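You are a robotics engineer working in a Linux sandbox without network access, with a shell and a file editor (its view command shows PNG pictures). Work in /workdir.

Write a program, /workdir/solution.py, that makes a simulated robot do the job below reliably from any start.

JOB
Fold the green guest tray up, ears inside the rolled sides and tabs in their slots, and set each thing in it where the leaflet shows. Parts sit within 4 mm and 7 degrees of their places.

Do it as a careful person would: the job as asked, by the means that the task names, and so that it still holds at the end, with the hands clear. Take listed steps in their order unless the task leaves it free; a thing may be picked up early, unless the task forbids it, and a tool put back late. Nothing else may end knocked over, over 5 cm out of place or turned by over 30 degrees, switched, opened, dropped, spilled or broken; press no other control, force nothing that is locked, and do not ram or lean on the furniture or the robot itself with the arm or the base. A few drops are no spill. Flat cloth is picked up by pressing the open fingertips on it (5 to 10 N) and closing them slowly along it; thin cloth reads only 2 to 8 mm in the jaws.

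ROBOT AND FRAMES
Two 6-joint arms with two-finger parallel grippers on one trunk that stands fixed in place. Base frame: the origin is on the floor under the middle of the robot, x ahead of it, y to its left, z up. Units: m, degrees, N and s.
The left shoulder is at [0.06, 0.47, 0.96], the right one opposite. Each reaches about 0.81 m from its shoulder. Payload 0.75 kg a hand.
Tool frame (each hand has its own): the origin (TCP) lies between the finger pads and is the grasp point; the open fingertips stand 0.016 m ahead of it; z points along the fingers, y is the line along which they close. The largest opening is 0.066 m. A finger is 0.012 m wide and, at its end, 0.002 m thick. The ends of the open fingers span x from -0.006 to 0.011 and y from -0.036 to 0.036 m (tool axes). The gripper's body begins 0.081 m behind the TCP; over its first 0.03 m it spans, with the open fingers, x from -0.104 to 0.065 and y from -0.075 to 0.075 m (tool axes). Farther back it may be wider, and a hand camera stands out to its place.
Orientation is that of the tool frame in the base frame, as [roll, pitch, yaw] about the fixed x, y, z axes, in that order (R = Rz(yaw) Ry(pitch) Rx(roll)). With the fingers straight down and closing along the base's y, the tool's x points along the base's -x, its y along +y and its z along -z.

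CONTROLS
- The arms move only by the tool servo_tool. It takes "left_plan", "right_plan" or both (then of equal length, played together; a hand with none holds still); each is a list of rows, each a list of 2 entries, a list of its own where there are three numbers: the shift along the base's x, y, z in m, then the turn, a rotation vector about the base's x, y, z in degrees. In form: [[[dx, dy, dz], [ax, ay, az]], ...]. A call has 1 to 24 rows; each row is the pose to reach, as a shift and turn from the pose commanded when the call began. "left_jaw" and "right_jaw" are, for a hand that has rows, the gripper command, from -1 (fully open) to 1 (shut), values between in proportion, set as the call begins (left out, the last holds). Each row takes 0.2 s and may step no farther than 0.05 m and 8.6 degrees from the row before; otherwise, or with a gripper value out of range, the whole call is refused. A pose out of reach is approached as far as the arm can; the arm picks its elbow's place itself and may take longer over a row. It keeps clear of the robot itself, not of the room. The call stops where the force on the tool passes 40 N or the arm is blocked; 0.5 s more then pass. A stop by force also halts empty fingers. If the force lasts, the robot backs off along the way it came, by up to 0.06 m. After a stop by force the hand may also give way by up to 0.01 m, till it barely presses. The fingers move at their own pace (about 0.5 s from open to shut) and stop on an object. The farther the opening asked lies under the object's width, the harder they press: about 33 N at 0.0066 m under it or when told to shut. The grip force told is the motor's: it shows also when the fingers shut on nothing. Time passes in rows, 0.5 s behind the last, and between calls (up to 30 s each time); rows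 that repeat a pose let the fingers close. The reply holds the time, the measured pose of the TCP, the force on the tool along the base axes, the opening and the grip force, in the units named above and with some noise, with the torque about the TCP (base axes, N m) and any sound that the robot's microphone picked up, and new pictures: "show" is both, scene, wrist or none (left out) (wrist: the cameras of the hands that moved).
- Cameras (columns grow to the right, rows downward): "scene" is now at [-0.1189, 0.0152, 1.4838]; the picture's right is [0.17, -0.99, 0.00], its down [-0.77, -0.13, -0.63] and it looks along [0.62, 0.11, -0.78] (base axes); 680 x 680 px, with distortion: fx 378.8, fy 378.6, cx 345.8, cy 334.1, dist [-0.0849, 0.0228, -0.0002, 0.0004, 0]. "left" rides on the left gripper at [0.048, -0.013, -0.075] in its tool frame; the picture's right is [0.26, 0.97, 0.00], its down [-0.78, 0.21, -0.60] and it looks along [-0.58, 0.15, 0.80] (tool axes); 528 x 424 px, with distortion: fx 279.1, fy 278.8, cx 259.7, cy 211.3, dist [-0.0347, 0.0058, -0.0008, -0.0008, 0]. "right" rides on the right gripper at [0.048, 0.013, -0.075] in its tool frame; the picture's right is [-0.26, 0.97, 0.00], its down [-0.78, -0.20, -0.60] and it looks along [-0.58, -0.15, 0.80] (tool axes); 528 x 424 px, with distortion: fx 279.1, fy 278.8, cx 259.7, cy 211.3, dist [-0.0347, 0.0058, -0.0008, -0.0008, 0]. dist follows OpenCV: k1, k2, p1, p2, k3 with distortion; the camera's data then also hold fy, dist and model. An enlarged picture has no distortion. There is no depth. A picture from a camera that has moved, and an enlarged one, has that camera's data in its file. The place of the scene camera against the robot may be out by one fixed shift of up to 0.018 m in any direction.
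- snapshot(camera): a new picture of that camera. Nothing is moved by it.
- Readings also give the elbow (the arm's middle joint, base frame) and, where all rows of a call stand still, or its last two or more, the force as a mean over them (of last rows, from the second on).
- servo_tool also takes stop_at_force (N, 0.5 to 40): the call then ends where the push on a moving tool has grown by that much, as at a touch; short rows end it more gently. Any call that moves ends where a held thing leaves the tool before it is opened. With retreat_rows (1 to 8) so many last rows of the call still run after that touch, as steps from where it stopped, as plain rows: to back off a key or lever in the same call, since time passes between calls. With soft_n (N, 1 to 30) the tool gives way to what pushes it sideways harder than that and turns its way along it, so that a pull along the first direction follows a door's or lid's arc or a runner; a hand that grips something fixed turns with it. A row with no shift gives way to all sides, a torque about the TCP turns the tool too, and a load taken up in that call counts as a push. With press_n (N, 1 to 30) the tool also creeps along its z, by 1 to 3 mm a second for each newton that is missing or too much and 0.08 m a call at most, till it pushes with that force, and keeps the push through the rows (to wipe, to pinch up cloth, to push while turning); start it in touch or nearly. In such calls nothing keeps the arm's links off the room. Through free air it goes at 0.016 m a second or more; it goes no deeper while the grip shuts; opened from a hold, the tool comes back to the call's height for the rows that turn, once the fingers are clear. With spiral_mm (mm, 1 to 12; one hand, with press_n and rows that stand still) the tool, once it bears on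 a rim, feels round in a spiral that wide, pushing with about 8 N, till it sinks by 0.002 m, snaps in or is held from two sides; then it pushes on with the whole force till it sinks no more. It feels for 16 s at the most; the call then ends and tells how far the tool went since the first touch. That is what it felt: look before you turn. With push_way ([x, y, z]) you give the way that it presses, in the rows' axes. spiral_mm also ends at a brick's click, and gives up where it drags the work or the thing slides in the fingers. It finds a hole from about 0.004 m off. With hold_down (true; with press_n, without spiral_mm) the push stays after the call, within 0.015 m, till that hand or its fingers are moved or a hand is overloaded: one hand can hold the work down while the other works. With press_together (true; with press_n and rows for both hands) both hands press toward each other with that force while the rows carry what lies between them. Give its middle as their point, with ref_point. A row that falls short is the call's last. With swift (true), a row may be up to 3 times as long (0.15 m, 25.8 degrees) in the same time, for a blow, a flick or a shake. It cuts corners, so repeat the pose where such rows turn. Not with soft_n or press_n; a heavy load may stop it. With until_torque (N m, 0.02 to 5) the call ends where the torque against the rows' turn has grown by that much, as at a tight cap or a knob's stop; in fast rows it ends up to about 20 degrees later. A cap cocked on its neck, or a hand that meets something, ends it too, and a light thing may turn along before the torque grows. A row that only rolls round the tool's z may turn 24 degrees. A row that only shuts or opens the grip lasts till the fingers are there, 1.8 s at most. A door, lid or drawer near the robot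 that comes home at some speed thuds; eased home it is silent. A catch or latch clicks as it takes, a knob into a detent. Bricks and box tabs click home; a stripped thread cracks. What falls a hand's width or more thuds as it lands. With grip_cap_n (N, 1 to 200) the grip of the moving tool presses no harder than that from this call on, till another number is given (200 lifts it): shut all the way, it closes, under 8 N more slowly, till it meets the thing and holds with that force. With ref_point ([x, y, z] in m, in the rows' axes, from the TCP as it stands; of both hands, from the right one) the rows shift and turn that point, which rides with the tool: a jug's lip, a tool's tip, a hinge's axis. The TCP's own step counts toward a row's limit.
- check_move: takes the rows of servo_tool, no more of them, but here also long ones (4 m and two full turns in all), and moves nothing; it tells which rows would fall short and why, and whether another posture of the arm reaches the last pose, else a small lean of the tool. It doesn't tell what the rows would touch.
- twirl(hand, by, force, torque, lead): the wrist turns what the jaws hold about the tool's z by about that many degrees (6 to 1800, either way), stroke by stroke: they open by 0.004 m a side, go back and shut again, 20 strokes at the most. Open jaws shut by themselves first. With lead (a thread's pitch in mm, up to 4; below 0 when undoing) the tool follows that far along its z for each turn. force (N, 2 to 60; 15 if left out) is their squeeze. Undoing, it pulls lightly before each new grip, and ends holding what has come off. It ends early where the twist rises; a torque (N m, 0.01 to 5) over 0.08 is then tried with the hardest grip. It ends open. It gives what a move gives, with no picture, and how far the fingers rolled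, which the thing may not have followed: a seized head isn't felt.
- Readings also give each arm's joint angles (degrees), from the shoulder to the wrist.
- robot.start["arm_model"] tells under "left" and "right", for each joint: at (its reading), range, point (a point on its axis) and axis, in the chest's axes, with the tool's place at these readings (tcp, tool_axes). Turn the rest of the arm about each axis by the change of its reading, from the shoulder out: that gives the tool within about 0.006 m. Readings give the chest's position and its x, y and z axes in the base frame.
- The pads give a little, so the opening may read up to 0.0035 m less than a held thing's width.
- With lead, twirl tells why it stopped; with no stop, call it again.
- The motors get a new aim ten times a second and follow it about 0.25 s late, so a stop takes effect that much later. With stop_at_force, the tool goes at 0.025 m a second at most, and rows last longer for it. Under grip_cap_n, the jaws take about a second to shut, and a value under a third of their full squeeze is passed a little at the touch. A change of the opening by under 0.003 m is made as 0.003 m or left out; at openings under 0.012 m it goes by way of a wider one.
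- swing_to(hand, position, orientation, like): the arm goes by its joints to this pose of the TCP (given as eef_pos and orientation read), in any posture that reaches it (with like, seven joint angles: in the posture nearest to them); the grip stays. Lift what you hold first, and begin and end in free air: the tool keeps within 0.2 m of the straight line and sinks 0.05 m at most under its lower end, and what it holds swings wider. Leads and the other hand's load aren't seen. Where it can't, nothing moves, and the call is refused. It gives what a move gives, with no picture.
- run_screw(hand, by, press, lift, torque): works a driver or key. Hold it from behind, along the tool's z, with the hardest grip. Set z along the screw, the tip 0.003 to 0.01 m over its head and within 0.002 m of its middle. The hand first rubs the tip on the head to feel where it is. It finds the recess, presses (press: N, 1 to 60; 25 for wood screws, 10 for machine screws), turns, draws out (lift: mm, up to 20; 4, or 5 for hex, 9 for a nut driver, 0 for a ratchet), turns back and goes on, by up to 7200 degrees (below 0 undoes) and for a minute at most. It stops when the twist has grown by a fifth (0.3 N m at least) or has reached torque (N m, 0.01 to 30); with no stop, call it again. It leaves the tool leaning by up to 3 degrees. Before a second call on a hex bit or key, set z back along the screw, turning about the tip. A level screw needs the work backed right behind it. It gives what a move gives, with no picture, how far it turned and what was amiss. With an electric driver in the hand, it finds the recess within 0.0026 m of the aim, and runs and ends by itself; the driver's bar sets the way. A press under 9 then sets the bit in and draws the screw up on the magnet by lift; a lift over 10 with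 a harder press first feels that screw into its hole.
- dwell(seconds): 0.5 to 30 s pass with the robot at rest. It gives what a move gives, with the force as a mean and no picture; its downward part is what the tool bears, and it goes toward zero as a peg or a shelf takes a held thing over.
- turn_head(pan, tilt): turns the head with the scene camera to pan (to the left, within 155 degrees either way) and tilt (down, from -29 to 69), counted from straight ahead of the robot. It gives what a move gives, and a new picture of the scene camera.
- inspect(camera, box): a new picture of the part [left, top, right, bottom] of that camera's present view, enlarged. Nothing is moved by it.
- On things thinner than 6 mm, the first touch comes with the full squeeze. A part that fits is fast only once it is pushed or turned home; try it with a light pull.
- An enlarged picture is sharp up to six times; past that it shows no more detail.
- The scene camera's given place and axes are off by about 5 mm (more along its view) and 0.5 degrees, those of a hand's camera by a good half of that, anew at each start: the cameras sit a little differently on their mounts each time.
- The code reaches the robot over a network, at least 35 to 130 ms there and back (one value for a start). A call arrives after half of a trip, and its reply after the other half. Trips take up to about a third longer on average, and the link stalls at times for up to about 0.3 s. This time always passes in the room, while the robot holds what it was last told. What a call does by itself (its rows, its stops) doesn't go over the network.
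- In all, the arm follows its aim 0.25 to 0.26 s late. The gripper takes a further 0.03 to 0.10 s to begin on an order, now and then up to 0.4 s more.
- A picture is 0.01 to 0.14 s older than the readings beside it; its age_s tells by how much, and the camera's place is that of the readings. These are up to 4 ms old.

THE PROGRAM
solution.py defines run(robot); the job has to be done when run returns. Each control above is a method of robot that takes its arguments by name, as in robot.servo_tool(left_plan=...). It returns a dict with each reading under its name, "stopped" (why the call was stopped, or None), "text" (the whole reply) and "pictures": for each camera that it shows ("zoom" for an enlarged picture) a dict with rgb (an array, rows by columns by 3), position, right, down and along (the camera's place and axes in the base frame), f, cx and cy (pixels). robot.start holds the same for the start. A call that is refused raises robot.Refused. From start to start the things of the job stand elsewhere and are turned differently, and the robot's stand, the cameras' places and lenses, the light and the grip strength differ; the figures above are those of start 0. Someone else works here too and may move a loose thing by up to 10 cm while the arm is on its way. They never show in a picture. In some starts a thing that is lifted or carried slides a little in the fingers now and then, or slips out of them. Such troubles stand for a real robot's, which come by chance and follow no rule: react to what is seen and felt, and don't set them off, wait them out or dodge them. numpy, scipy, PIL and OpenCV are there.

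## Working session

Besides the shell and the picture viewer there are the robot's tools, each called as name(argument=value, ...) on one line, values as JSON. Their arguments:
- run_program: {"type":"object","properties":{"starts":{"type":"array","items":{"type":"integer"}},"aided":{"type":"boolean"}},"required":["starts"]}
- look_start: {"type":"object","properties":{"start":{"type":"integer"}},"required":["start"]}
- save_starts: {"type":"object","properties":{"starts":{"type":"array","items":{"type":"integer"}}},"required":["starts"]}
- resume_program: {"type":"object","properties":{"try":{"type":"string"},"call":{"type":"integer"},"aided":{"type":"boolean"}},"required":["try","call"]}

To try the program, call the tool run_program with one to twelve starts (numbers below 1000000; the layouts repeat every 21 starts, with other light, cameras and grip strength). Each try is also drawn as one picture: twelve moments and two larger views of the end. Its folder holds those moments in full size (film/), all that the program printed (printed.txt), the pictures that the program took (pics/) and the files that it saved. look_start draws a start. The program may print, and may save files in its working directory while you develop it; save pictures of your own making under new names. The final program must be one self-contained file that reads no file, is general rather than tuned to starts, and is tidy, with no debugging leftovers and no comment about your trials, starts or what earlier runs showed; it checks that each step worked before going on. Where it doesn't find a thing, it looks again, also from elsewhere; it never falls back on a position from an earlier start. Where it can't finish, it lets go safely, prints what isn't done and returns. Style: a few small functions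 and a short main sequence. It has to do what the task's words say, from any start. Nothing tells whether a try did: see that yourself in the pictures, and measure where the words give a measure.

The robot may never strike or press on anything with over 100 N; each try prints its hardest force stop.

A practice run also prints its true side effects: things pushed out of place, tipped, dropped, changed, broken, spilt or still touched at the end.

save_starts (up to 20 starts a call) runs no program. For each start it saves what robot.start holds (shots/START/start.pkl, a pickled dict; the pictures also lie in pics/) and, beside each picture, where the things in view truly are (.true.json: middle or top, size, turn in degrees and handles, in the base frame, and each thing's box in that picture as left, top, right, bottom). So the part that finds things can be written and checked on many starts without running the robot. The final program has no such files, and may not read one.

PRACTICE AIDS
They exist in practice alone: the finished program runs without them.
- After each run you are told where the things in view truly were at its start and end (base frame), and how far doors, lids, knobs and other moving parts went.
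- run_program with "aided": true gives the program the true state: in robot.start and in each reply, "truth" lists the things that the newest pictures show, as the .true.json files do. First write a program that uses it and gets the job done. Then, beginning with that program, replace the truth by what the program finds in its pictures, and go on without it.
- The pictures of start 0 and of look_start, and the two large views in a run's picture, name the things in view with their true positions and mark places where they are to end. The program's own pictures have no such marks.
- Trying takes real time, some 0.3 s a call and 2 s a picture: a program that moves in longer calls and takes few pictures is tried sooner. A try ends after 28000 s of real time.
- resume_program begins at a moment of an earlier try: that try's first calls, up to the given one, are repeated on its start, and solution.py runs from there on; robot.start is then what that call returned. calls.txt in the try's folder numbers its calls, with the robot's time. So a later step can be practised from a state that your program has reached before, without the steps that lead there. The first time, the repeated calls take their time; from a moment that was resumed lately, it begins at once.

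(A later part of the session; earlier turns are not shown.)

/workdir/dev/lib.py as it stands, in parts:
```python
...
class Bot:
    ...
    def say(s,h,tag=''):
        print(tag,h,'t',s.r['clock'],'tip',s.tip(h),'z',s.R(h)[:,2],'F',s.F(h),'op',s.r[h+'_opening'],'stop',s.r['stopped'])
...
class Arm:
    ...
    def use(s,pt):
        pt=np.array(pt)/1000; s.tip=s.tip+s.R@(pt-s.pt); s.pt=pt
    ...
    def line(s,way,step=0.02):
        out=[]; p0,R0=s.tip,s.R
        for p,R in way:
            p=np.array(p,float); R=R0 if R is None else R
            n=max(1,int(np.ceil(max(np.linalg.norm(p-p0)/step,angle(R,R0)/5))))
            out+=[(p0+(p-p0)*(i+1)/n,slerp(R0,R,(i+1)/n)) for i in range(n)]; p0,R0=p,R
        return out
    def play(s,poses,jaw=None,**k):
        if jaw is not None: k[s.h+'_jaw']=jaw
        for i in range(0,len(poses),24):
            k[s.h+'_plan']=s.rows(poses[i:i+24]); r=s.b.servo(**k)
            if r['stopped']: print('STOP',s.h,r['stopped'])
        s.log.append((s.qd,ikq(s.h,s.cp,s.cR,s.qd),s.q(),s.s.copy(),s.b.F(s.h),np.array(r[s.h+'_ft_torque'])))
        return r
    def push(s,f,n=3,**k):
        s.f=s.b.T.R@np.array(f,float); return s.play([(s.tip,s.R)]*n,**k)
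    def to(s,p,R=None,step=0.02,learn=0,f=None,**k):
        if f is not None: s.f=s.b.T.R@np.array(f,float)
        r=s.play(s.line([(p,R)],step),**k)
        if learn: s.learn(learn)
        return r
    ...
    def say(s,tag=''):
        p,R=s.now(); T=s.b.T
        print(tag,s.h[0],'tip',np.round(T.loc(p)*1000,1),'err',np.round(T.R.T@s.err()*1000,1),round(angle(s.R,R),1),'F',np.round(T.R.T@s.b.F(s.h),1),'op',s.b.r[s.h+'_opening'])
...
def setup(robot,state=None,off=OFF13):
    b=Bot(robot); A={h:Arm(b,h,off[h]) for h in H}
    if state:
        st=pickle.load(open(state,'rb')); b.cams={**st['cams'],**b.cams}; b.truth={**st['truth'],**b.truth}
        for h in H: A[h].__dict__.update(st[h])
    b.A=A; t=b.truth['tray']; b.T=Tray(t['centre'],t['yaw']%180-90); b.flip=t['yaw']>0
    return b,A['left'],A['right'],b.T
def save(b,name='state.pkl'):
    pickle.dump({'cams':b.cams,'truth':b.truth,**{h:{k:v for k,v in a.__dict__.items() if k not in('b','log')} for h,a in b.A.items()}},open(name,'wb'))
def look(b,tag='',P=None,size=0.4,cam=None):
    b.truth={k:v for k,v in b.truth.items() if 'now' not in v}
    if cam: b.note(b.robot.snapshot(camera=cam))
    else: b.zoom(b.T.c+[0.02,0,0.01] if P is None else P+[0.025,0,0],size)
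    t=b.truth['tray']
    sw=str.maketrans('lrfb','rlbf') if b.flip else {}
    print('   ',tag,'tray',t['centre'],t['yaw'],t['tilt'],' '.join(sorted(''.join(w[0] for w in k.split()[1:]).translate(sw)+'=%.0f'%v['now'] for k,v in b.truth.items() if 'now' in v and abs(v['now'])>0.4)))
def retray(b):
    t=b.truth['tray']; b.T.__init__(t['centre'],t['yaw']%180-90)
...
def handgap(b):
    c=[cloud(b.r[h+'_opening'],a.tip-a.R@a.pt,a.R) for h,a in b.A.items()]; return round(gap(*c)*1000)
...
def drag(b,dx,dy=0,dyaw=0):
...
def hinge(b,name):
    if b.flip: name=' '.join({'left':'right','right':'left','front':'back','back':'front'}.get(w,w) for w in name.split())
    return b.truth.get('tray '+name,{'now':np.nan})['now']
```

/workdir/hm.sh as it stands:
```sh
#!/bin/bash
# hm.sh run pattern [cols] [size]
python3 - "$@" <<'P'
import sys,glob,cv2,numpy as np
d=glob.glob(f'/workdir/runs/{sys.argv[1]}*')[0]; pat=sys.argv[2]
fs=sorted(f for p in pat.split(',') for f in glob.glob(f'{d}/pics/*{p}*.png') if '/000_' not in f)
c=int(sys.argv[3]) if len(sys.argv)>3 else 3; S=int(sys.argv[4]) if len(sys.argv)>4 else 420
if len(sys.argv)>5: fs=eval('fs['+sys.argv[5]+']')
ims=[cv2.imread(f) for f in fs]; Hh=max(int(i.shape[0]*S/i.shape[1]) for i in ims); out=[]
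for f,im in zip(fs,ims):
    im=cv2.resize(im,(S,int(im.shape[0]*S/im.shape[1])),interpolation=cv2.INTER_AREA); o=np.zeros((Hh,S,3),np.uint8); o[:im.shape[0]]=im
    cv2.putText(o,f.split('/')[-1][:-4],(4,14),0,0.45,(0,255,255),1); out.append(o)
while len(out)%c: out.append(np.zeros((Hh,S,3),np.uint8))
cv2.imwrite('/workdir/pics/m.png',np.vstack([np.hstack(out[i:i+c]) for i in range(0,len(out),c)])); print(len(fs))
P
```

View /workdir/pics/m.png

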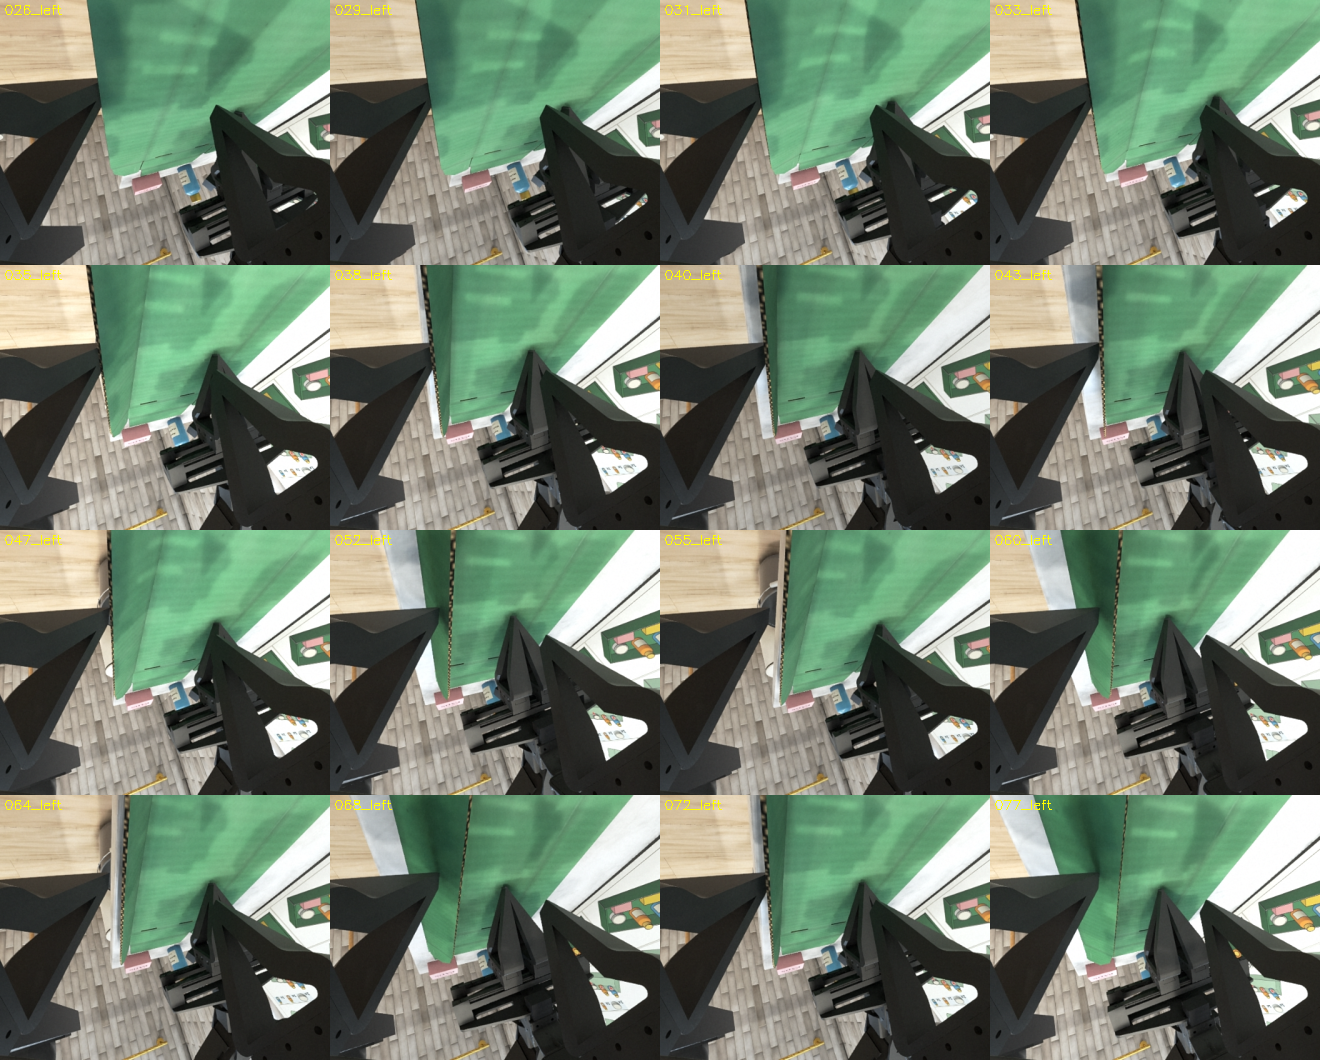

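```bash
cd /workdir && cat > dev/fold.py <<'E'
EZ=np.array([0,0,1.])
def cs(a): return np.cos(np.radians(a)),np.sin(np.radians(a))
def side(a): return 1 if a.h=='left' else -1
def tool(u,tilt,w,lean):
    (c,s),(cl,sl)=cs(tilt),cs(lean); z0=-c*EZ-s*u; z=cl*z0-sl*w; x=cl*w+sl*z0
    return np.column_stack([x,np.cross(z,x),z])
class Site:
    """u outward from a crease, w along it"""
    def __init__(s,T,u,w,d): s.u,s.w=T.R@np.array([*u,0.]),T.R@np.array([*w,0.]); s.o=T.c+s.u*d/1000+EZ*0.0008
    def p(s,u,w,z): return s.o+(s.u*u+s.w*w+EZ*z)/1000
    def arc(s,a,r,w): c,n=cs(a); return s.p(r*c,w,r*n)
    def tool(s,tilt,lean): return tool(s.u,tilt,s.w,lean)
    def outer(s,R): return np.sign(R[:,1]@s.u)
    def normal(s,a): c,n=cs(a); return -n*s.u+c*EZ
def spring(a,k): return k*(a-max(0,0.57*(a-12.5)))
def holdat(a,T,x,y,lean=30,f=14,top=0,lx=0):
    a.use([8,0,16]); R=tool(T.R[:,0],lx,T.R[:,1]*side(a),lean)
    a.to(T.p(x,y,70),R,jaw=1)
    for z in (20,10,6): a.to(T.p(x,y,z+top),learn=1)
    a.to(T.p(x,y,1.6),step=0.003,f=[0,0,-3]); a.push([0,0,-f])
def letgo(a,z=70):
    a.push([0,0,0]); a.to(a.tip+EZ*z/1000)
def sweep(b,a,S,w,a0,top=138,k=2.0,show=False):
    o=S.outer(a.R)
    for g in [x for x in (10,20,30,40,50,60,75,90,105,120,130) if x>a0]+[top]:
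        r=np.interp(g,[45,75],[41.5,32]); a.use([3,o*33,np.interp(g,[50,75],[4,16])])
        a.f=S.normal(g+np.interp(g,[30,60],[30,0]))*(spring(g,k)/r+np.interp(g,[30,60],[1,0]))
        a.to(S.arc(g,r,w),step=0.005)
        if show and g in show: a.say(g); look(b,cam=a.h)
    a.f=np.zeros(3)
    a.play(a.line([(S.arc(g,32,w),None) for g in (120,100,80,60,50)]+[(S.p(35,w,60),None)],0.01))
def front(b,B,A):
    T=b.T; sg=side(B); B.to(T.p(-80,100*sg,80))
    holdat(A,T,25,-15*sg,35)
    S=Site(T,(-1,0),(0,sg),56); R=S.tool(20,25); B.use([3,S.outer(R)*33,4])
    B.to(S.p(62,30,40),R,jaw=-1); B.to(S.p(55,30,0),learn=1); B.to(S.p(44,30,0),learn=1)
    sweep(b,B,S,30,0,show=(138,)); letgo(A); look(b,'front',cam=B.h); retray(b)
def pinch(a,S,ang,w,lean=25,r=22,tilt=None):
    R=S.tool(90-ang if tilt is None else tilt,lean); a.use([3,0,16]); p=S.arc(ang,r,w)
    a.to(p-R[:,2]*0.06,R,jaw=0.1); a.to(p-R[:,2]*0.025,learn=1); a.to(p,learn=1); a.play([(p,R)]*4,jaw=1,grip_cap_n=200)
def unpinch(a):
    a.f=np.zeros(3); a.play([(a.tip,a.R)]*2,jaw=0.1); a.to(a.tip-a.R[:,2]*0.05)
def back(b,B,A,rock=15):
    T=b.T; sg=side(B); B.to(T.p(60,120*sg,110)); ang=hinge(b,'front wall')
    F=Site(T,(-1,0),(0,-sg),56); pinch(A,F,ang,30); look(b,'pinched',cam=B.h)
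    A.to(F.arc(ang-rock,22,30),F.tool(90-ang+rock,25),f=[0,0,-1.5],step=0.002); A.say('rock'); 
    S=Site(T,(1,0),(0,sg),56); R=S.tool(25,30); B.use([3,S.outer(R)*33,16])
    B.to(S.p(62,35,50),R,jaw=-1); B.to(S.p(50,35,9),learn=1); look(b,'rocked',cam=B.h); print('gap',handgap(b))
    B.to(S.p(22,35,8),learn=1); B.say(); look(b,'under',cam=B.h)
    unpinch(A); look(b,'rests',cam=B.h)
    holdat(A,T,-15,-15*sg,35,top=10); B.say(); look(b,'pressed',cam=B.h); print('gap',handgap(b))
    sweep(b,B,S,35,30,show=(50,90,138)); letgo(A); look(b,'back',cam=B.h); retray(b)
E
cat > mk.sh <<'E'
#!/bin/bash
cat dev/kin.py dev/lib.py dev/vis.py dev/fold.py dev/$1.py > solution.py
E
cat > dev/e15.py <<'E'
def run(robot):
    b,L,R,T=setup(robot)
    drag(b,-70,8,-2)
    front(b,L,R); save(b,'s1.pkl')
    back(b,L,R)
    save(b)
E
./mk.sh e15
```

```text
(no output)
```

run_program(starts=[13], aided=true)

```text
start 13: the program ran to its end; ended at 85 s after 74 calls; force stops 1, the hardest at 40 N; side effects: none; picture: runs/024_start13/film.png
truly, at the start (base frame, m): green guest tray middle [0.446, 0.026, 0.741], turned 92.0 degrees; mouthwash middle [0.43, -0.191, 0.776], turned -98.0 degrees; hand lotion middle [0.634, 0.318, 0.776], turned -48.0 degrees; guest soap middle [0.378, 0.306, 0.751], turned -73.0 degrees; cotton pad box middle [0.346, -0.195, 0.752], turned -174.0 degrees; lip balm tin middle [0.456, 0.304, 0.75], turned -111.0 degrees; green guest tray left back ear middle [0.374, -0.104, 0.741], turned to 0.0 degrees (shut 90.0, open 0.0); green guest tray right back ear middle [0.366, 0.151, 0.741], turned to 0.0 degrees (shut 90.0, open 0.0); green guest tray left outer wall middle [0.45, -0.101, 0.741], turned to 0.0 degrees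 (shut 90.0, open 0.0); green guest tray right inner wall middle [0.44, 0.199, 0.741], turned to -0.0 degrees (shut 90.0, open 0.0); green guest tray left wall top middle [0.451, -0.124, 0.741], turned to -0.0 degrees (shut 90.0, open 0.0); green guest tray right wall top middle [0.441, 0.176, 0.741], turned to -0.0 degrees (shut 90.0, open 0.0); green guest tray back wall middle [0.369, 0.023, 0.741], turned to -0.0 degrees (shut 90.0, open 0.0); green guest tray left inner wall middle [0.451, -0.147, 0.741], turned to -0.0 degrees (shut 90.0, open 0.0); green guest tray right outer wall middle [0.442, 0.153, 0.741], turned to 0.0 degrees (shut 90.0, open 0.0); green guest tray right front ear middle [0.517, 0.156, 0.741], turned to 0.0 degrees (shut 90.0, open 0.0)
truly, at the end (base frame, m): green guest tray middle [0.345, 0.016, 0.741], turned 92.0 degrees; mouthwash middle [0.43, -0.191, 0.776], turned -98.0 degrees; hand lotion middle [0.634, 0.318, 0.776], turned -48.0 degrees; guest soap middle [0.378, 0.306, 0.751], turned -73.0 degrees; cotton pad box middle [0.345, -0.2, 0.752], turned -176.0 degrees; lip balm tin middle [0.456, 0.304, 0.75], turned -111.0 degrees; green guest tray front wall middle [0.421, 0.019, 0.744], turned to 7.7 degrees (shut 90.0, open 0.0); green guest tray right front ear middle [0.415, 0.146, 0.744], turned to 0.4 degrees (shut 90.0, open 0.0); green guest tray back wall middle [0.281, 0.013, 0.761], turned to 69.1 degrees (shut 90.0, open 0.0); green guest tray right outer wall middle [0.34, 0.142, 0.741], turned to 0.6 degrees (shut 90.0, open 0.0); green guest tray right wall top middle [0.339, 0.166, 0.741], turned to -0.1 degrees (shut 90.0, open 0.0); green guest tray right inner wall middle [0.338, 0.189, 0.742], turned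 to 0.0 degrees (shut 90.0, open 0.0); green guest tray right back ear middle [0.275, 0.14, 0.758], turned to -5.7 degrees (shut 90.0, open 0.0); guest tray leaflet middle [0.621, 0.02, 0.888], turned -88.0 degrees; green guest tray left outer wall middle [0.349, -0.111, 0.741], turned to 0.6 degrees (shut 90.0, open 0.0); green guest tray left front ear middle [0.425, -0.109, 0.744], turned to 0.4 degrees (shut 90.0, open 0.0)
truly, parts that move: green guest tray left back ear turns from 90 (shut) to 0 (open) degrees: 0 at the start, -16.2 to 0.6 on the way, -5.7 at the end; green guest tray right back ear turns from 90 (shut) to 0 (open) degrees: 0 at the start, -16.2 to 0.5 on the way, -5.7 at the end; green guest tray left outer wall turns from 90 (shut) to 0 (open) degrees: 0 at the start, 0 to 0.7 on the way, 0.6 at the end; green guest tray right inner wall turns from 90 (shut) to 0 (open) degrees: -0 at the start, -0 to -0 on the way, 0 at the end; green guest tray left wall top turns from 90 (shut) to 0 (open) degrees: -0 at the start, -0.1 to -0 on the way, -0 at the end; green guest tray right wall top turns from 90 (shut) to 0 (open) degrees: -0 at the start, -0.1 to -0 on the way, -0.1 at the end; green guest tray back wall turns from 90 (shut) to 0 (open) degrees: -0 at the start, -0 to 146.3 on the way, 69.1 at the end; green guest tray left inner wall turns from 90 (shut) to 0 (open) degrees: -0 at the start, -0.1 to -0 on the way, -0.1 at the end
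    dragged tray [0.375, 0.032, 0.741] 92.0 0 fw=0 lbe=0 lfe=0 rfe=1
138 l tip [-30.5  33.   23.4] err [1.7 3.  1.2] 0.4 F [-9.1  7.8  9.2] op 0.0659
     tray [0.375, 0.031, 0.741] 92.0 0 fw=146 lbe=0 lfe=-16 rbe=0 rfe=-16
    front tray [0.375, 0.031, 0.741] 92.0 0 fw=77 lfe=-6 rbe=0 rfe=-6
    pinched tray [0.373, 0.031, 0.741] 92.0 0 fw=77 lbe=0 lfe=-6 rfe=-6
rock r tip [-66.2 -30.8  20. ] err [ 0.1 -0.8 -0.2] 1.1 F [0.5 0.4 3.6] op 0.001
    rocked tray [0.373, 0.026, 0.744] 90.0 3 fw=65 lbe=0 lfe=-6 rfe=-6
gap 125
 l tip [85.9 41.5  8.1] err [ 7.9  6.5 -0.7] 0.9 F [13.7 -6.8 -4.9] op 0.0659
    under tray [0.372, 0.027, 0.748] 91.0 7 fw=69 lbe=0 lfe=-6 rfe=-6
    rests tray [0.362, 0.021, 0.748] 90.0 7 fw=69 lbe=0 lfe=-6 rfe=-6
STOP right stopped in row 3 (right hand): the force on the tool passed its limit at 40 N (the readings are from after the stop); the commanded pose is now the measured one
 l tip [77.8 36.   8.7] err [-0.2  1.  -0.1] 0.2 F [-1.8  0.3  0.2] op 0.0659
    pressed tray [0.357, 0.02, 0.741] 92.0 0 bw=9 fw=69 lfe=-6 low=1 rfe=-6 row=1
gap 41
50 l tip [63.2 24.9 24.3] err [-18.4 -10.1  -7. ] 2.4 F [ 9.6 -7.1 -4. ] op 0.0659
     tray [0.345, 0.016, 0.741] 92.0 0 bw=8 fw=69 lfe=-6 low=1 rfe=-6 row=1
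90 l tip [30.2 23.  24.1] err [-25.8 -12.   -8.7] 3.2 F [ 9.6 -6.8 -4.3] op 0.0659
     tray [0.345, 0.016, 0.741] 92.0 0 bw=8 fw=69 lfe=-6 low=1 rfe=-6 row=1
138 l tip [ 6.1 30.8  8. ] err [-26.1  -4.2 -14.3] 3.9 F [ 6.5 -4.6 -2.9] op 0.0659
     tray [0.345, 0.016, 0.741] 92.0 0 bw=8 fw=69 lfe=-6 low=1 rfe=-6 row=1
    back tray [0.345, 0.016, 0.741] 92.0 0 bw=8 fw=69 lfe=-6 low=1 row=1
```

```bash
cd /workdir && ./hm.sh 024 left 4 330 :16
```

```text
11
```

View /workdir/pics/m.png

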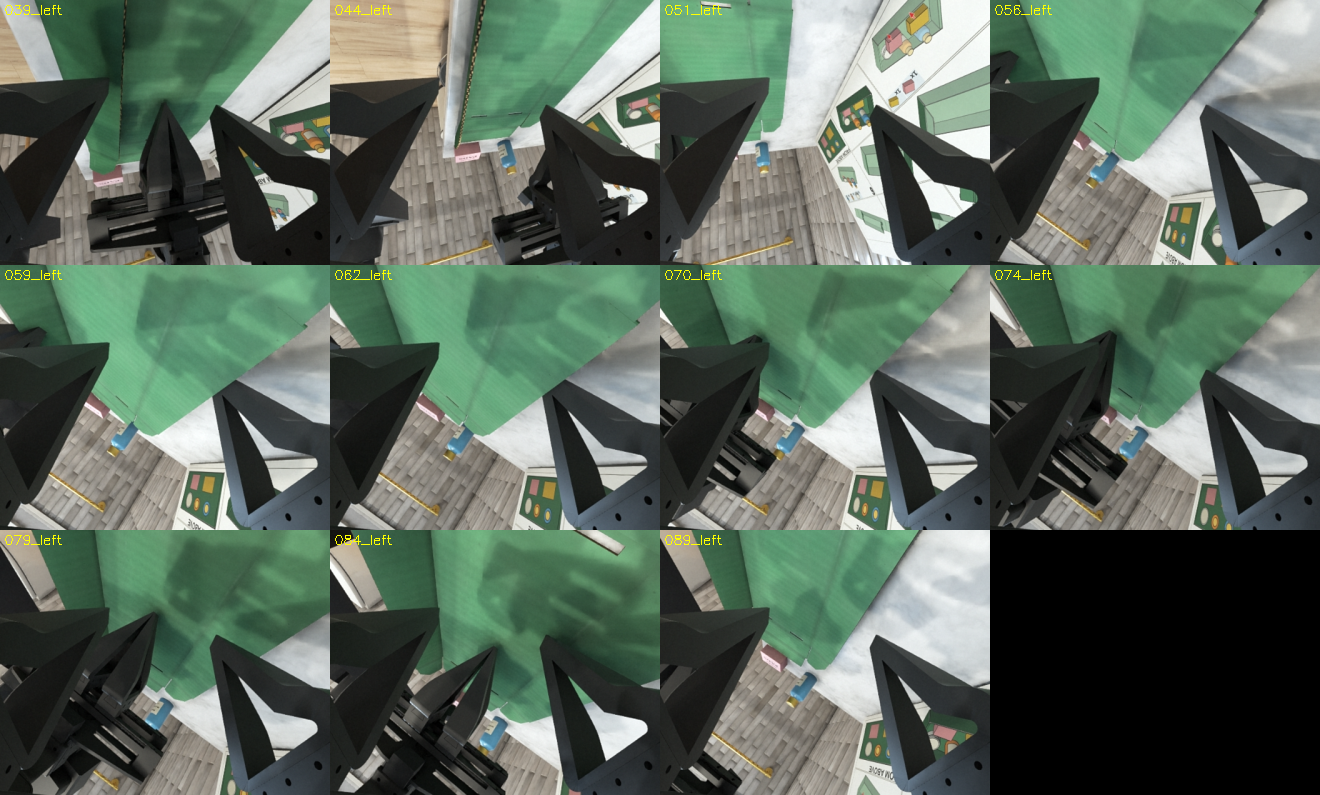

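```bash
cd /workdir; cat mk.sh; wc -l dev/*.py; cat dev/kin.py; cat dev/lib.py
```

```text
#!/bin/bash
cat dev/kin.py dev/lib.py dev/vis.py dev/fold.py dev/$1.py > solution.py
   22 dev/e1.py
   12 dev/e10.py
   17 dev/e11.py
   14 dev/e12.py
   24 dev/e13.py
   18 dev/e14.py
    6 dev/e15.py
   21 dev/e2.py
   19 dev/e3.py
   21 dev/e4.py
   14 dev/e5.py
   17 dev/e6.py
   15 dev/e7.py
   12 dev/e8.py
   18 dev/e9.py
   52 dev/fold.py
   28 dev/kin.py
  196 dev/lib.py
   10 dev/mont.py
   43 dev/vis.py
  579 total
import numpy as np
from scipy.spatial.transform import Rotation as Rot
UPPER,FORE,HAND=0.3059,0.300,0.1997
ELB=np.degrees(np.arctan2(0.06,0.3))
def Rz(a): return Rot.from_euler('z',a,degrees=True).as_matrix()
def Ry(a): return Rot.from_euler('y',a,degrees=True).as_matrix()
def Rx(a): return Rot.from_euler('x',a,degrees=True).as_matrix()
T0=np.array([[0,0,1.],[0,1,0],[-1,0,0]])  # tool axes in wrist frame (x along the forearm)
def shoulder(h): return np.array([0.06,0.47 if h=='left' else -0.47,0.96])
def fk(h,q):
    """q: pan (ccw), upper arm lean from upright, elbow, forearm roll, wrist pitch, tool roll"""
    A=Rz(q[0])@Ry(q[1]); E=shoulder(h)+A@[0,0,UPPER]
    B=A@Ry(q[2]-90); W=E+B@[FORE,0,0]
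    R=B@Rx(q[3])@Ry(q[4])@Rx(q[5])@T0
    return W+HAND*R[:,2],R
def ikq(h,p,R,near=None):
    d=p-HAND*R[:,2]-shoulder(h); D=min(np.linalg.norm(d),UPPER+FORE-1e-4)
    pan=np.degrees(np.arctan2(d[1],d[0])); r=np.hypot(d[0],d[1])
    lean=90-np.degrees(np.arctan2(d[2],r)+np.arccos((UPPER**2+D*D-FORE**2)/(2*UPPER*D)))
    el=np.degrees(np.arccos((D*D-UPPER**2-FORE**2)/(2*UPPER*FORE)))
    M=(Rz(pan)@Ry(lean+el-90)).T@R@T0.T
    a,b,c=Rot.from_matrix(M).as_euler('XYX',degrees=True)
    q=np.array([pan,lean,el,a,b,c])
    if near is not None:
        alt=q+[0,0,0,180,-2*b,180]
        q,alt=[near+(x-near+180)%360-180 for x in (q,alt)]
        if np.abs(alt-near).sum()<np.abs(q-near).sum(): q=alt
    return q
import numpy as np, cv2, pickle, os
from scipy.spatial.transform import Rotation as Rot
np.set_printoptions(precision=4, suppress=True, linewidth=160)
H=('left','right')
def unit(v):
    v=np.asarray(v,float); return v/np.linalg.norm(v)
def rv(axis,deg): return Rot.from_rotvec(unit(axis)*np.radians(deg)).as_matrix()
def frame(z,y):
    z=unit(z); y=np.asarray(y,float); y=unit(y-z*(y@z)); return np.column_stack([np.cross(y,z),y,z])
def proj(p,P):
    d=np.atleast_2d(P)-p['position']
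    x,y,z=d@p['right'],d@p['down'],d@p['along']
    x=x/z;y=y/z
    if 'dist' in p:
        k1,k2,p1,p2,k3=p['dist']; r=x*x+y*y; s=1+k1*r+k2*r*r+k3*r**3
        x,y=x*s+2*p1*x*y+p2*(r+2*x*x), y*s+p1*(r+2*y*y)+2*p2*x*y
    return np.c_[p['cx']+p['f']*x,p['cy']+p.get('fy',p['f'])*y]
class Bot:
    def __init__(s,robot):
        s.robot=robot; s.r=robot.start; s.truth={}; s.cams={}; s.note(robot.start)
    def note(s,r):
        if 'left_eef_pos' in r: s.r=r
        for t in r.get('truth') or []: s.truth[t['name'].replace('green guest ','')]=t
        for k,v in (r.get('pictures') or {}).items():
            if k!='zoom': s.cams[k]=v
        return r
    def pos(s,h): return np.array(s.r[h+'_eef_pos'])
    def R(s,h): return Rot.from_euler('xyz',s.r[h+'_orientation'],degrees=True).as_matrix()
    def F(s,h): return np.array(s.r[h+'_ft_force'])
    def tip(s,h): return s.pos(h)+0.016*s.R(h)[:,2]
    def servo(s,**k): return s.note(s.robot.servo_tool(**k))
    def shift(s,h,d,rot=(0,0,0),n=None,step=0.02,hold=0,jaw=None,**k):
        d=np.array(d,float); rot=np.array(rot,float)
        n=n or max(1,int(np.ceil(max(np.linalg.norm(d)/step,np.linalg.norm(rot)/8))))
        rows=[[list(d*(i+1)/n),list(rot*(i+1)/n)] for i in range(n)]
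        rows+=rows[-1:]*hold
        k[h+'_plan']=rows
        if jaw is not None: k[h+'_jaw']=jaw
        return s.servo(**k)
    def go(s,h,tip,R=None,step=0.03,it=1,jaw=None,**k):
        for _ in range(it):
            R_=s.R(h) if R is None else R
            d=np.array(tip)-0.016*R_[:,2]-s.pos(h); rot=Rot.from_matrix(R_@s.R(h).T).as_rotvec(degrees=True)
            n=max(1,int(np.ceil(max(np.linalg.norm(d)/step,np.linalg.norm(rot)/8))))
            m=int(np.ceil(n/24))
            for j in range(m): r=s.shift(h,d/m,rot/m,n=int(np.ceil(n/m)),jaw=jaw,**k)
        return r
    def say(s,h,tag=''):
        print(tag,h,'t',s.r['clock'],'tip',s.tip(h),'z',s.R(h)[:,2],'F',s.F(h),'op',s.r[h+'_opening'],'stop',s.r['stopped'])
    def zoom(s,P,size=0.15,cam='scene'):
        p=s.cams[cam]; u,v=proj(p,P)[0]; w=p['f']*size/((np.array(P)-p['position'])@p['along'])/2
        return s.note(s.robot.inspect(camera=cam,box=[int(u-w),int(v-w),int(u+w),int(v+w)]))['pictures']['zoom']
    def angles(s,tag=''):
        t=s.truth.get('tray',{})
        print(tag,'tray',t.get('centre'),t.get('yaw'),t.get('tilt'),{''.join(w[0] for w in k.split()[1:]):v['now'] for k,v in sorted(s.truth.items()) if 'now' in v})
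def ik(h,tip,R):
    """joint angles (pan, shoulder, elbow, roll, pitch) and wrist distance"""
    sg=1 if h=='left' else -1
    S=np.array([0.06,0.47*sg,0.96]); W=np.array(tip)-0.216*R[:,2]; d=W-S; D=np.linalg.norm(d)
    a,c=0.3058,0.300
    if D>a+c: return D,None
    r=np.hypot(d[0],d[1]); u=np.array([d[0]/r,d[1]/r,0]); el=np.arctan2(d[2],r)+np.arccos((a*a+D*D-c*c)/(2*a*D))
    E=S+a*(np.cos(el)*u+np.sin(el)*np.array([0,0,1])); f=(W-E)/c
    return D,dict(E=E,W=W,bend=np.degrees(np.arccos(f@R[:,2])),sh=90-np.degrees(el))
BAND=np.array([0.1,0.72,0.43,0.15,0.2,0.1]); SAG=np.array([0,-0.78,-0.62,0,0,0.])
STIFF=np.array([43,265,227,10,37,10.4])
DOWN=np.diag([-1.,1,-1])
def slerp(A,B,t): return Rot.from_rotvec(Rot.from_matrix(B@A.T).as_rotvec()*t).as_matrix()@A
def angle(A,B): return np.degrees(Rot.from_matrix(A@B.T).magnitude())
class Arm:
    def __init__(s,b,h,off=np.zeros(6)):
        s.b,s.h=b,h; s.off=np.array(off,float); s.pt=np.array([0,0,0.016])
        s.cp,s.cR=b.pos(h)+[0.002,-0.0015 if h=='left' else 0.0015,0.007],DOWN.copy(); s.bias=SAG.copy(); s.s=np.zeros(6)
        s.qd=ikq(h,b.pos(h),b.R(h))+s.off
        s.tip,s.R=s.now(); s.band=BAND.copy(); s.log=[]; s.f=np.zeros(3); s.f0=np.zeros(3); s.qf=s.qd
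    def q(s): return ikq(s.h,s.b.pos(s.h),s.b.R(s.h),s.qd-s.off)+s.off
    def now(s):
        p,R=fk(s.h,s.q()); return p+R@s.pt,R
    def use(s,pt):
        pt=np.array(pt)/1000; s.tip=s.tip+s.R@(pt-s.pt); s.pt=pt
    def rows(s,poses):
        out=[]; p0,R0=s.cp,s.cR
        for i,(tip,R) in enumerate(poses):
            s.qd=ikq(s.h,tip-R@s.pt,R,s.qd); f=s.f0+(s.f-s.f0)*(i+1)/len(poses)
            q=s.qd+np.degrees(jac(s.h,s.qd).T@np.r_[f,np.cross(R@s.pt,f)]/STIFF)
            s.s=np.clip(s.s+(q-s.qf)/0.06,-1,1); s.qf=q
            s.cp,s.cR=fk(s.h,q-s.off+s.bias+s.band*s.s); s.tip,s.R=tip,R
            out.append([list(s.cp-p0),list(Rot.from_matrix(s.cR@R0.T).as_rotvec(degrees=True))])
        s.f0=s.f
        return out
    def line(s,way,step=0.02):
        out=[]; p0,R0=s.tip,s.R
        for p,R in way:
            p=np.array(p,float); R=R0 if R is None else R
            n=max(1,int(np.ceil(max(np.linalg.norm(p-p0)/step,angle(R,R0)/5))))
            out+=[(p0+(p-p0)*(i+1)/n,slerp(R0,R,(i+1)/n)) for i in range(n)]; p0,R0=p,R
        return out
    def play(s,poses,jaw=None,**k):
        if jaw is not None: k[s.h+'_jaw']=jaw
        for i in range(0,len(poses),24):
            k[s.h+'_plan']=s.rows(poses[i:i+24]); r=s.b.servo(**k)
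            if r['stopped']: print('STOP',s.h,r['stopped'])
        s.log.append((s.qd,ikq(s.h,s.cp,s.cR,s.qd),s.q(),s.s.copy(),s.b.F(s.h),np.array(r[s.h+'_ft_torque'])))
        return r
    def push(s,f,n=3,**k):
        s.f=s.b.T.R@np.array(f,float); return s.play([(s.tip,s.R)]*n,**k)
    def to(s,p,R=None,step=0.02,learn=0,f=None,**k):
        if f is not None: s.f=s.b.T.R@np.array(f,float)
        r=s.play(s.line([(p,R)],step),**k)
        if learn: s.learn(learn)
        return r
    def learn(s,g=1.):
        e=s.qd-s.q(); s.bias+=g*np.clip(e,-1,1)*(np.abs(s.s)>0.99)
    def err(s): return s.now()[0]-s.tip
    def say(s,tag=''):
        p,R=s.now(); T=s.b.T
        print(tag,s.h[0],'tip',np.round(T.loc(p)*1000,1),'err',np.round(T.R.T@s.err()*1000,1),round(angle(s.R,R),1),'F',np.round(T.R.T@s.b.F(s.h),1),'op',s.b.r[s.h+'_opening'])
class Tray:
    def __init__(s,c,yaw): s.c=np.array([c[0],c[1],0.74]); s.yaw=yaw; s.R=Rz(yaw)
    def p(s,x,y,z): return s.c+s.R@[x/1000,y/1000,z/1000]
    def loc(s,p): return s.R.T@(p-s.c)
    def tool(s,lean_x,lean_y,xaz):
        """tool pointing down, its tip leading by lean_x/lean_y degrees along the tray's x/y; xaz: azimuth of the tool's x"""
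        z=unit([np.tan(np.radians(lean_x)),np.tan(np.radians(lean_y)),-1]); x=np.array([np.cos(np.radians(xaz)),np.sin(np.radians(xaz)),0])
        y=np.cross([0,0,-1],x)
        if abs(lean_x*x[0]+lean_y*x[1])>=0: x=unit(np.cross(y,z)); y=np.cross(z,x)
        return s.R@np.column_stack([x,y,z])
OFF13={'left':[-0.55,0.51,-0.38,3.08,1.53,-1.16],'right':[2.25,1.09,-0.63,-6.9,-1.02,0.13]}
def setup(robot,state=None,off=OFF13):
    b=Bot(robot); A={h:Arm(b,h,off[h]) for h in H}
    if state:
        st=pickle.load(open(state,'rb')); b.cams={**st['cams'],**b.cams}; b.truth={**st['truth'],**b.truth}
        for h in H: A[h].__dict__.update(st[h])
    b.A=A; t=b.truth['tray']; b.T=Tray(t['centre'],t['yaw']%180-90); b.flip=t['yaw']>0
    return b,A['left'],A['right'],b.T
def save(b,name='state.pkl'):
    pickle.dump({'cams':b.cams,'truth':b.truth,**{h:{k:v for k,v in a.__dict__.items() if k not in('b','log')} for h,a in b.A.items()}},open(name,'wb'))
def look(b,tag='',P=None,size=0.4,cam=None):
    b.truth={k:v for k,v in b.truth.items() if 'now' not in v}
    if cam: b.note(b.robot.snapshot(camera=cam))
    else: b.zoom(b.T.c+[0.02,0,0.01] if P is None else P+[0.025,0,0],size)
    t=b.truth['tray']
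    sw=str.maketrans('lrfb','rlbf') if b.flip else {}
    print('   ',tag,'tray',t['centre'],t['yaw'],t['tilt'],' '.join(sorted(''.join(w[0] for w in k.split()[1:]).translate(sw)+'=%.0f'%v['now'] for k,v in b.truth.items() if 'now' in v and abs(v['now'])>0.4)))
def retray(b):
    t=b.truth['tray']; b.T.__init__(t['centre'],t['yaw']%180-90)
def press(a,T,x,y,R,depth=8,jaw=1):
    a.to(T.p(x,y,60),R,jaw=jaw); a.to(T.p(x,y,20),learn=1); a.to(T.p(x,y,10),learn=1);a.to(T.p(x,y,6),learn=1)
    a.to(T.p(x,y,-depth),step=0.004)
def both(b,pl,pr,**k):
    n=max(len(pl),len(pr)); pl=pl+pl[-1:]*(n-len(pl)); pr=pr+pr[-1:]*(n-len(pr))
    for i in range(0,n,24):
        r=b.servo(left_plan=b.A['left'].rows(pl[i:i+24]),right_plan=b.A['right'].rows(pr[i:i+24]),**k)
        if r['stopped']: print('STOP both',r['stopped'])
def to2(b,pl,pr,Rl=None,Rr=None,step=0.02,learn=0,**k):
    L,R=b.A['left'],b.A['right']; both(b,L.line([(pl,Rl)],step),R.line([(pr,Rr)],step),**k)
    if learn: L.learn(learn); R.learn(learn)
from scipy.spatial import cKDTree
def slab(lo,hi,lo2=None,hi2=None,step=7):
    """surface points of a box (or a frustum along z whose far end has the x,y range lo2,hi2), mm"""
    lo,hi=np.array(lo,float),np.array(hi,float); n=np.maximum(2,np.ceil((hi-lo)/step).astype(int)+1)
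    if lo2 is not None: n[:2]=np.maximum(n[:2],np.ceil((np.array(hi2)-lo2)/step).astype(int)+1)
    g=np.stack(np.meshgrid(*[np.linspace(0,1,k) for k in n],indexing='ij'),-1).reshape(-1,3); g=g[((g==0)|(g==1)).any(1)]
    P=lo+g*(hi-lo)
    if lo2 is not None: P[:,:2]=P[:,:2]*g[:,2:]+(lo2+g[:,:2]*(np.array(hi2)-lo2))*(1-g[:,2:])
    return P
BODY=np.vstack([slab([-22,-76,-98],[26,76,-70]),slab([26,-25,-90],[65,25,-66]),slab([-122,-24,-140],[-66,24,-92]),slab([-66,-20,-132],[-20,20,-112]),slab([-44,-30,-230],[26,30,-98])])
FING=np.vstack([slab([-3,0,-50],[8,2,16],[-28,6],[28,26],3),slab([-22,7,-70],[22,27,-50])])
def cloud(opening,p=None,R=None):
    f=FING+[0,opening*500,0]; P=np.vstack([f,f*[1,-1,1],BODY])/1000
    return P if p is None else p+P@R.T
def gap(P,Q): return cKDTree(P).query(Q)[0].min()
def handgap(b):
    c=[cloud(b.r[h+'_opening'],a.tip-a.R@a.pt,a.R) for h,a in b.A.items()]; return round(gap(*c)*1000)
def jac(h,q):
    p,R=fk(h,q); J=[]
    for i in range(6):
        d=np.zeros(6); d[i]=0.01; p2,R2=fk(h,q+d); J.append(np.r_[p2-p,Rot.from_matrix(R2@R.T).as_rotvec()]/np.radians(0.01))
    return np.array(J).T
def drag(b,dx,dy=0,dyaw=0):
    L,R,T=b.A['left'],b.A['right'],b.T; L.use([8,0,16]); R.use([8,0,16])
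    to2(b,T.p(10,75,40),T.p(10,-75,40),T.tool(0,-25,90),T.tool(0,25,-90),left_jaw=1,right_jaw=1)
    for z in (20,10,6): to2(b,T.p(10,75,z),T.p(10,-75,z),learn=1)
    L.f=R.f=np.array([0,0,-5.])
    to2(b,T.p(10,75,1.6),T.p(10,-75,1.6),step=0.002)
    k=1.42; e=75*np.radians(dyaw)*k; L.f=R.f=T.R@np.r_[unit([dx,dy])*2,-5.]
    to2(b,T.p(10+dx*k-e,75+dy*k,1.6),T.p(10+dx*k+e,-75+dy*k,1.6),step=0.008)
    L.f=R.f=np.array([0,0,-2.]); to2(b,L.tip,R.tip); L.f=R.f=np.zeros(3)
    to2(b,L.tip+[0,0,0.04],R.tip+[0,0,0.04]); look(b,'dragged'); retray(b)
def hold(a,T,x,y,R,f=14):
    a.use([8,0,16]); a.to(T.p(x,y,50),R,jaw=1)
    for z in (20,10,6): a.to(T.p(x,y,z),learn=1)
    a.to(T.p(x,y,1.6),step=0.002,f=[0,0,-3]); a.push([0,0,-f])
def hinge(b,name):
    if b.flip: name=' '.join({'left':'right','right':'left','front':'back','back':'front'}.get(w,w) for w in name.split())
    return b.truth.get('tray '+name,{'now':np.nan})['now']
```

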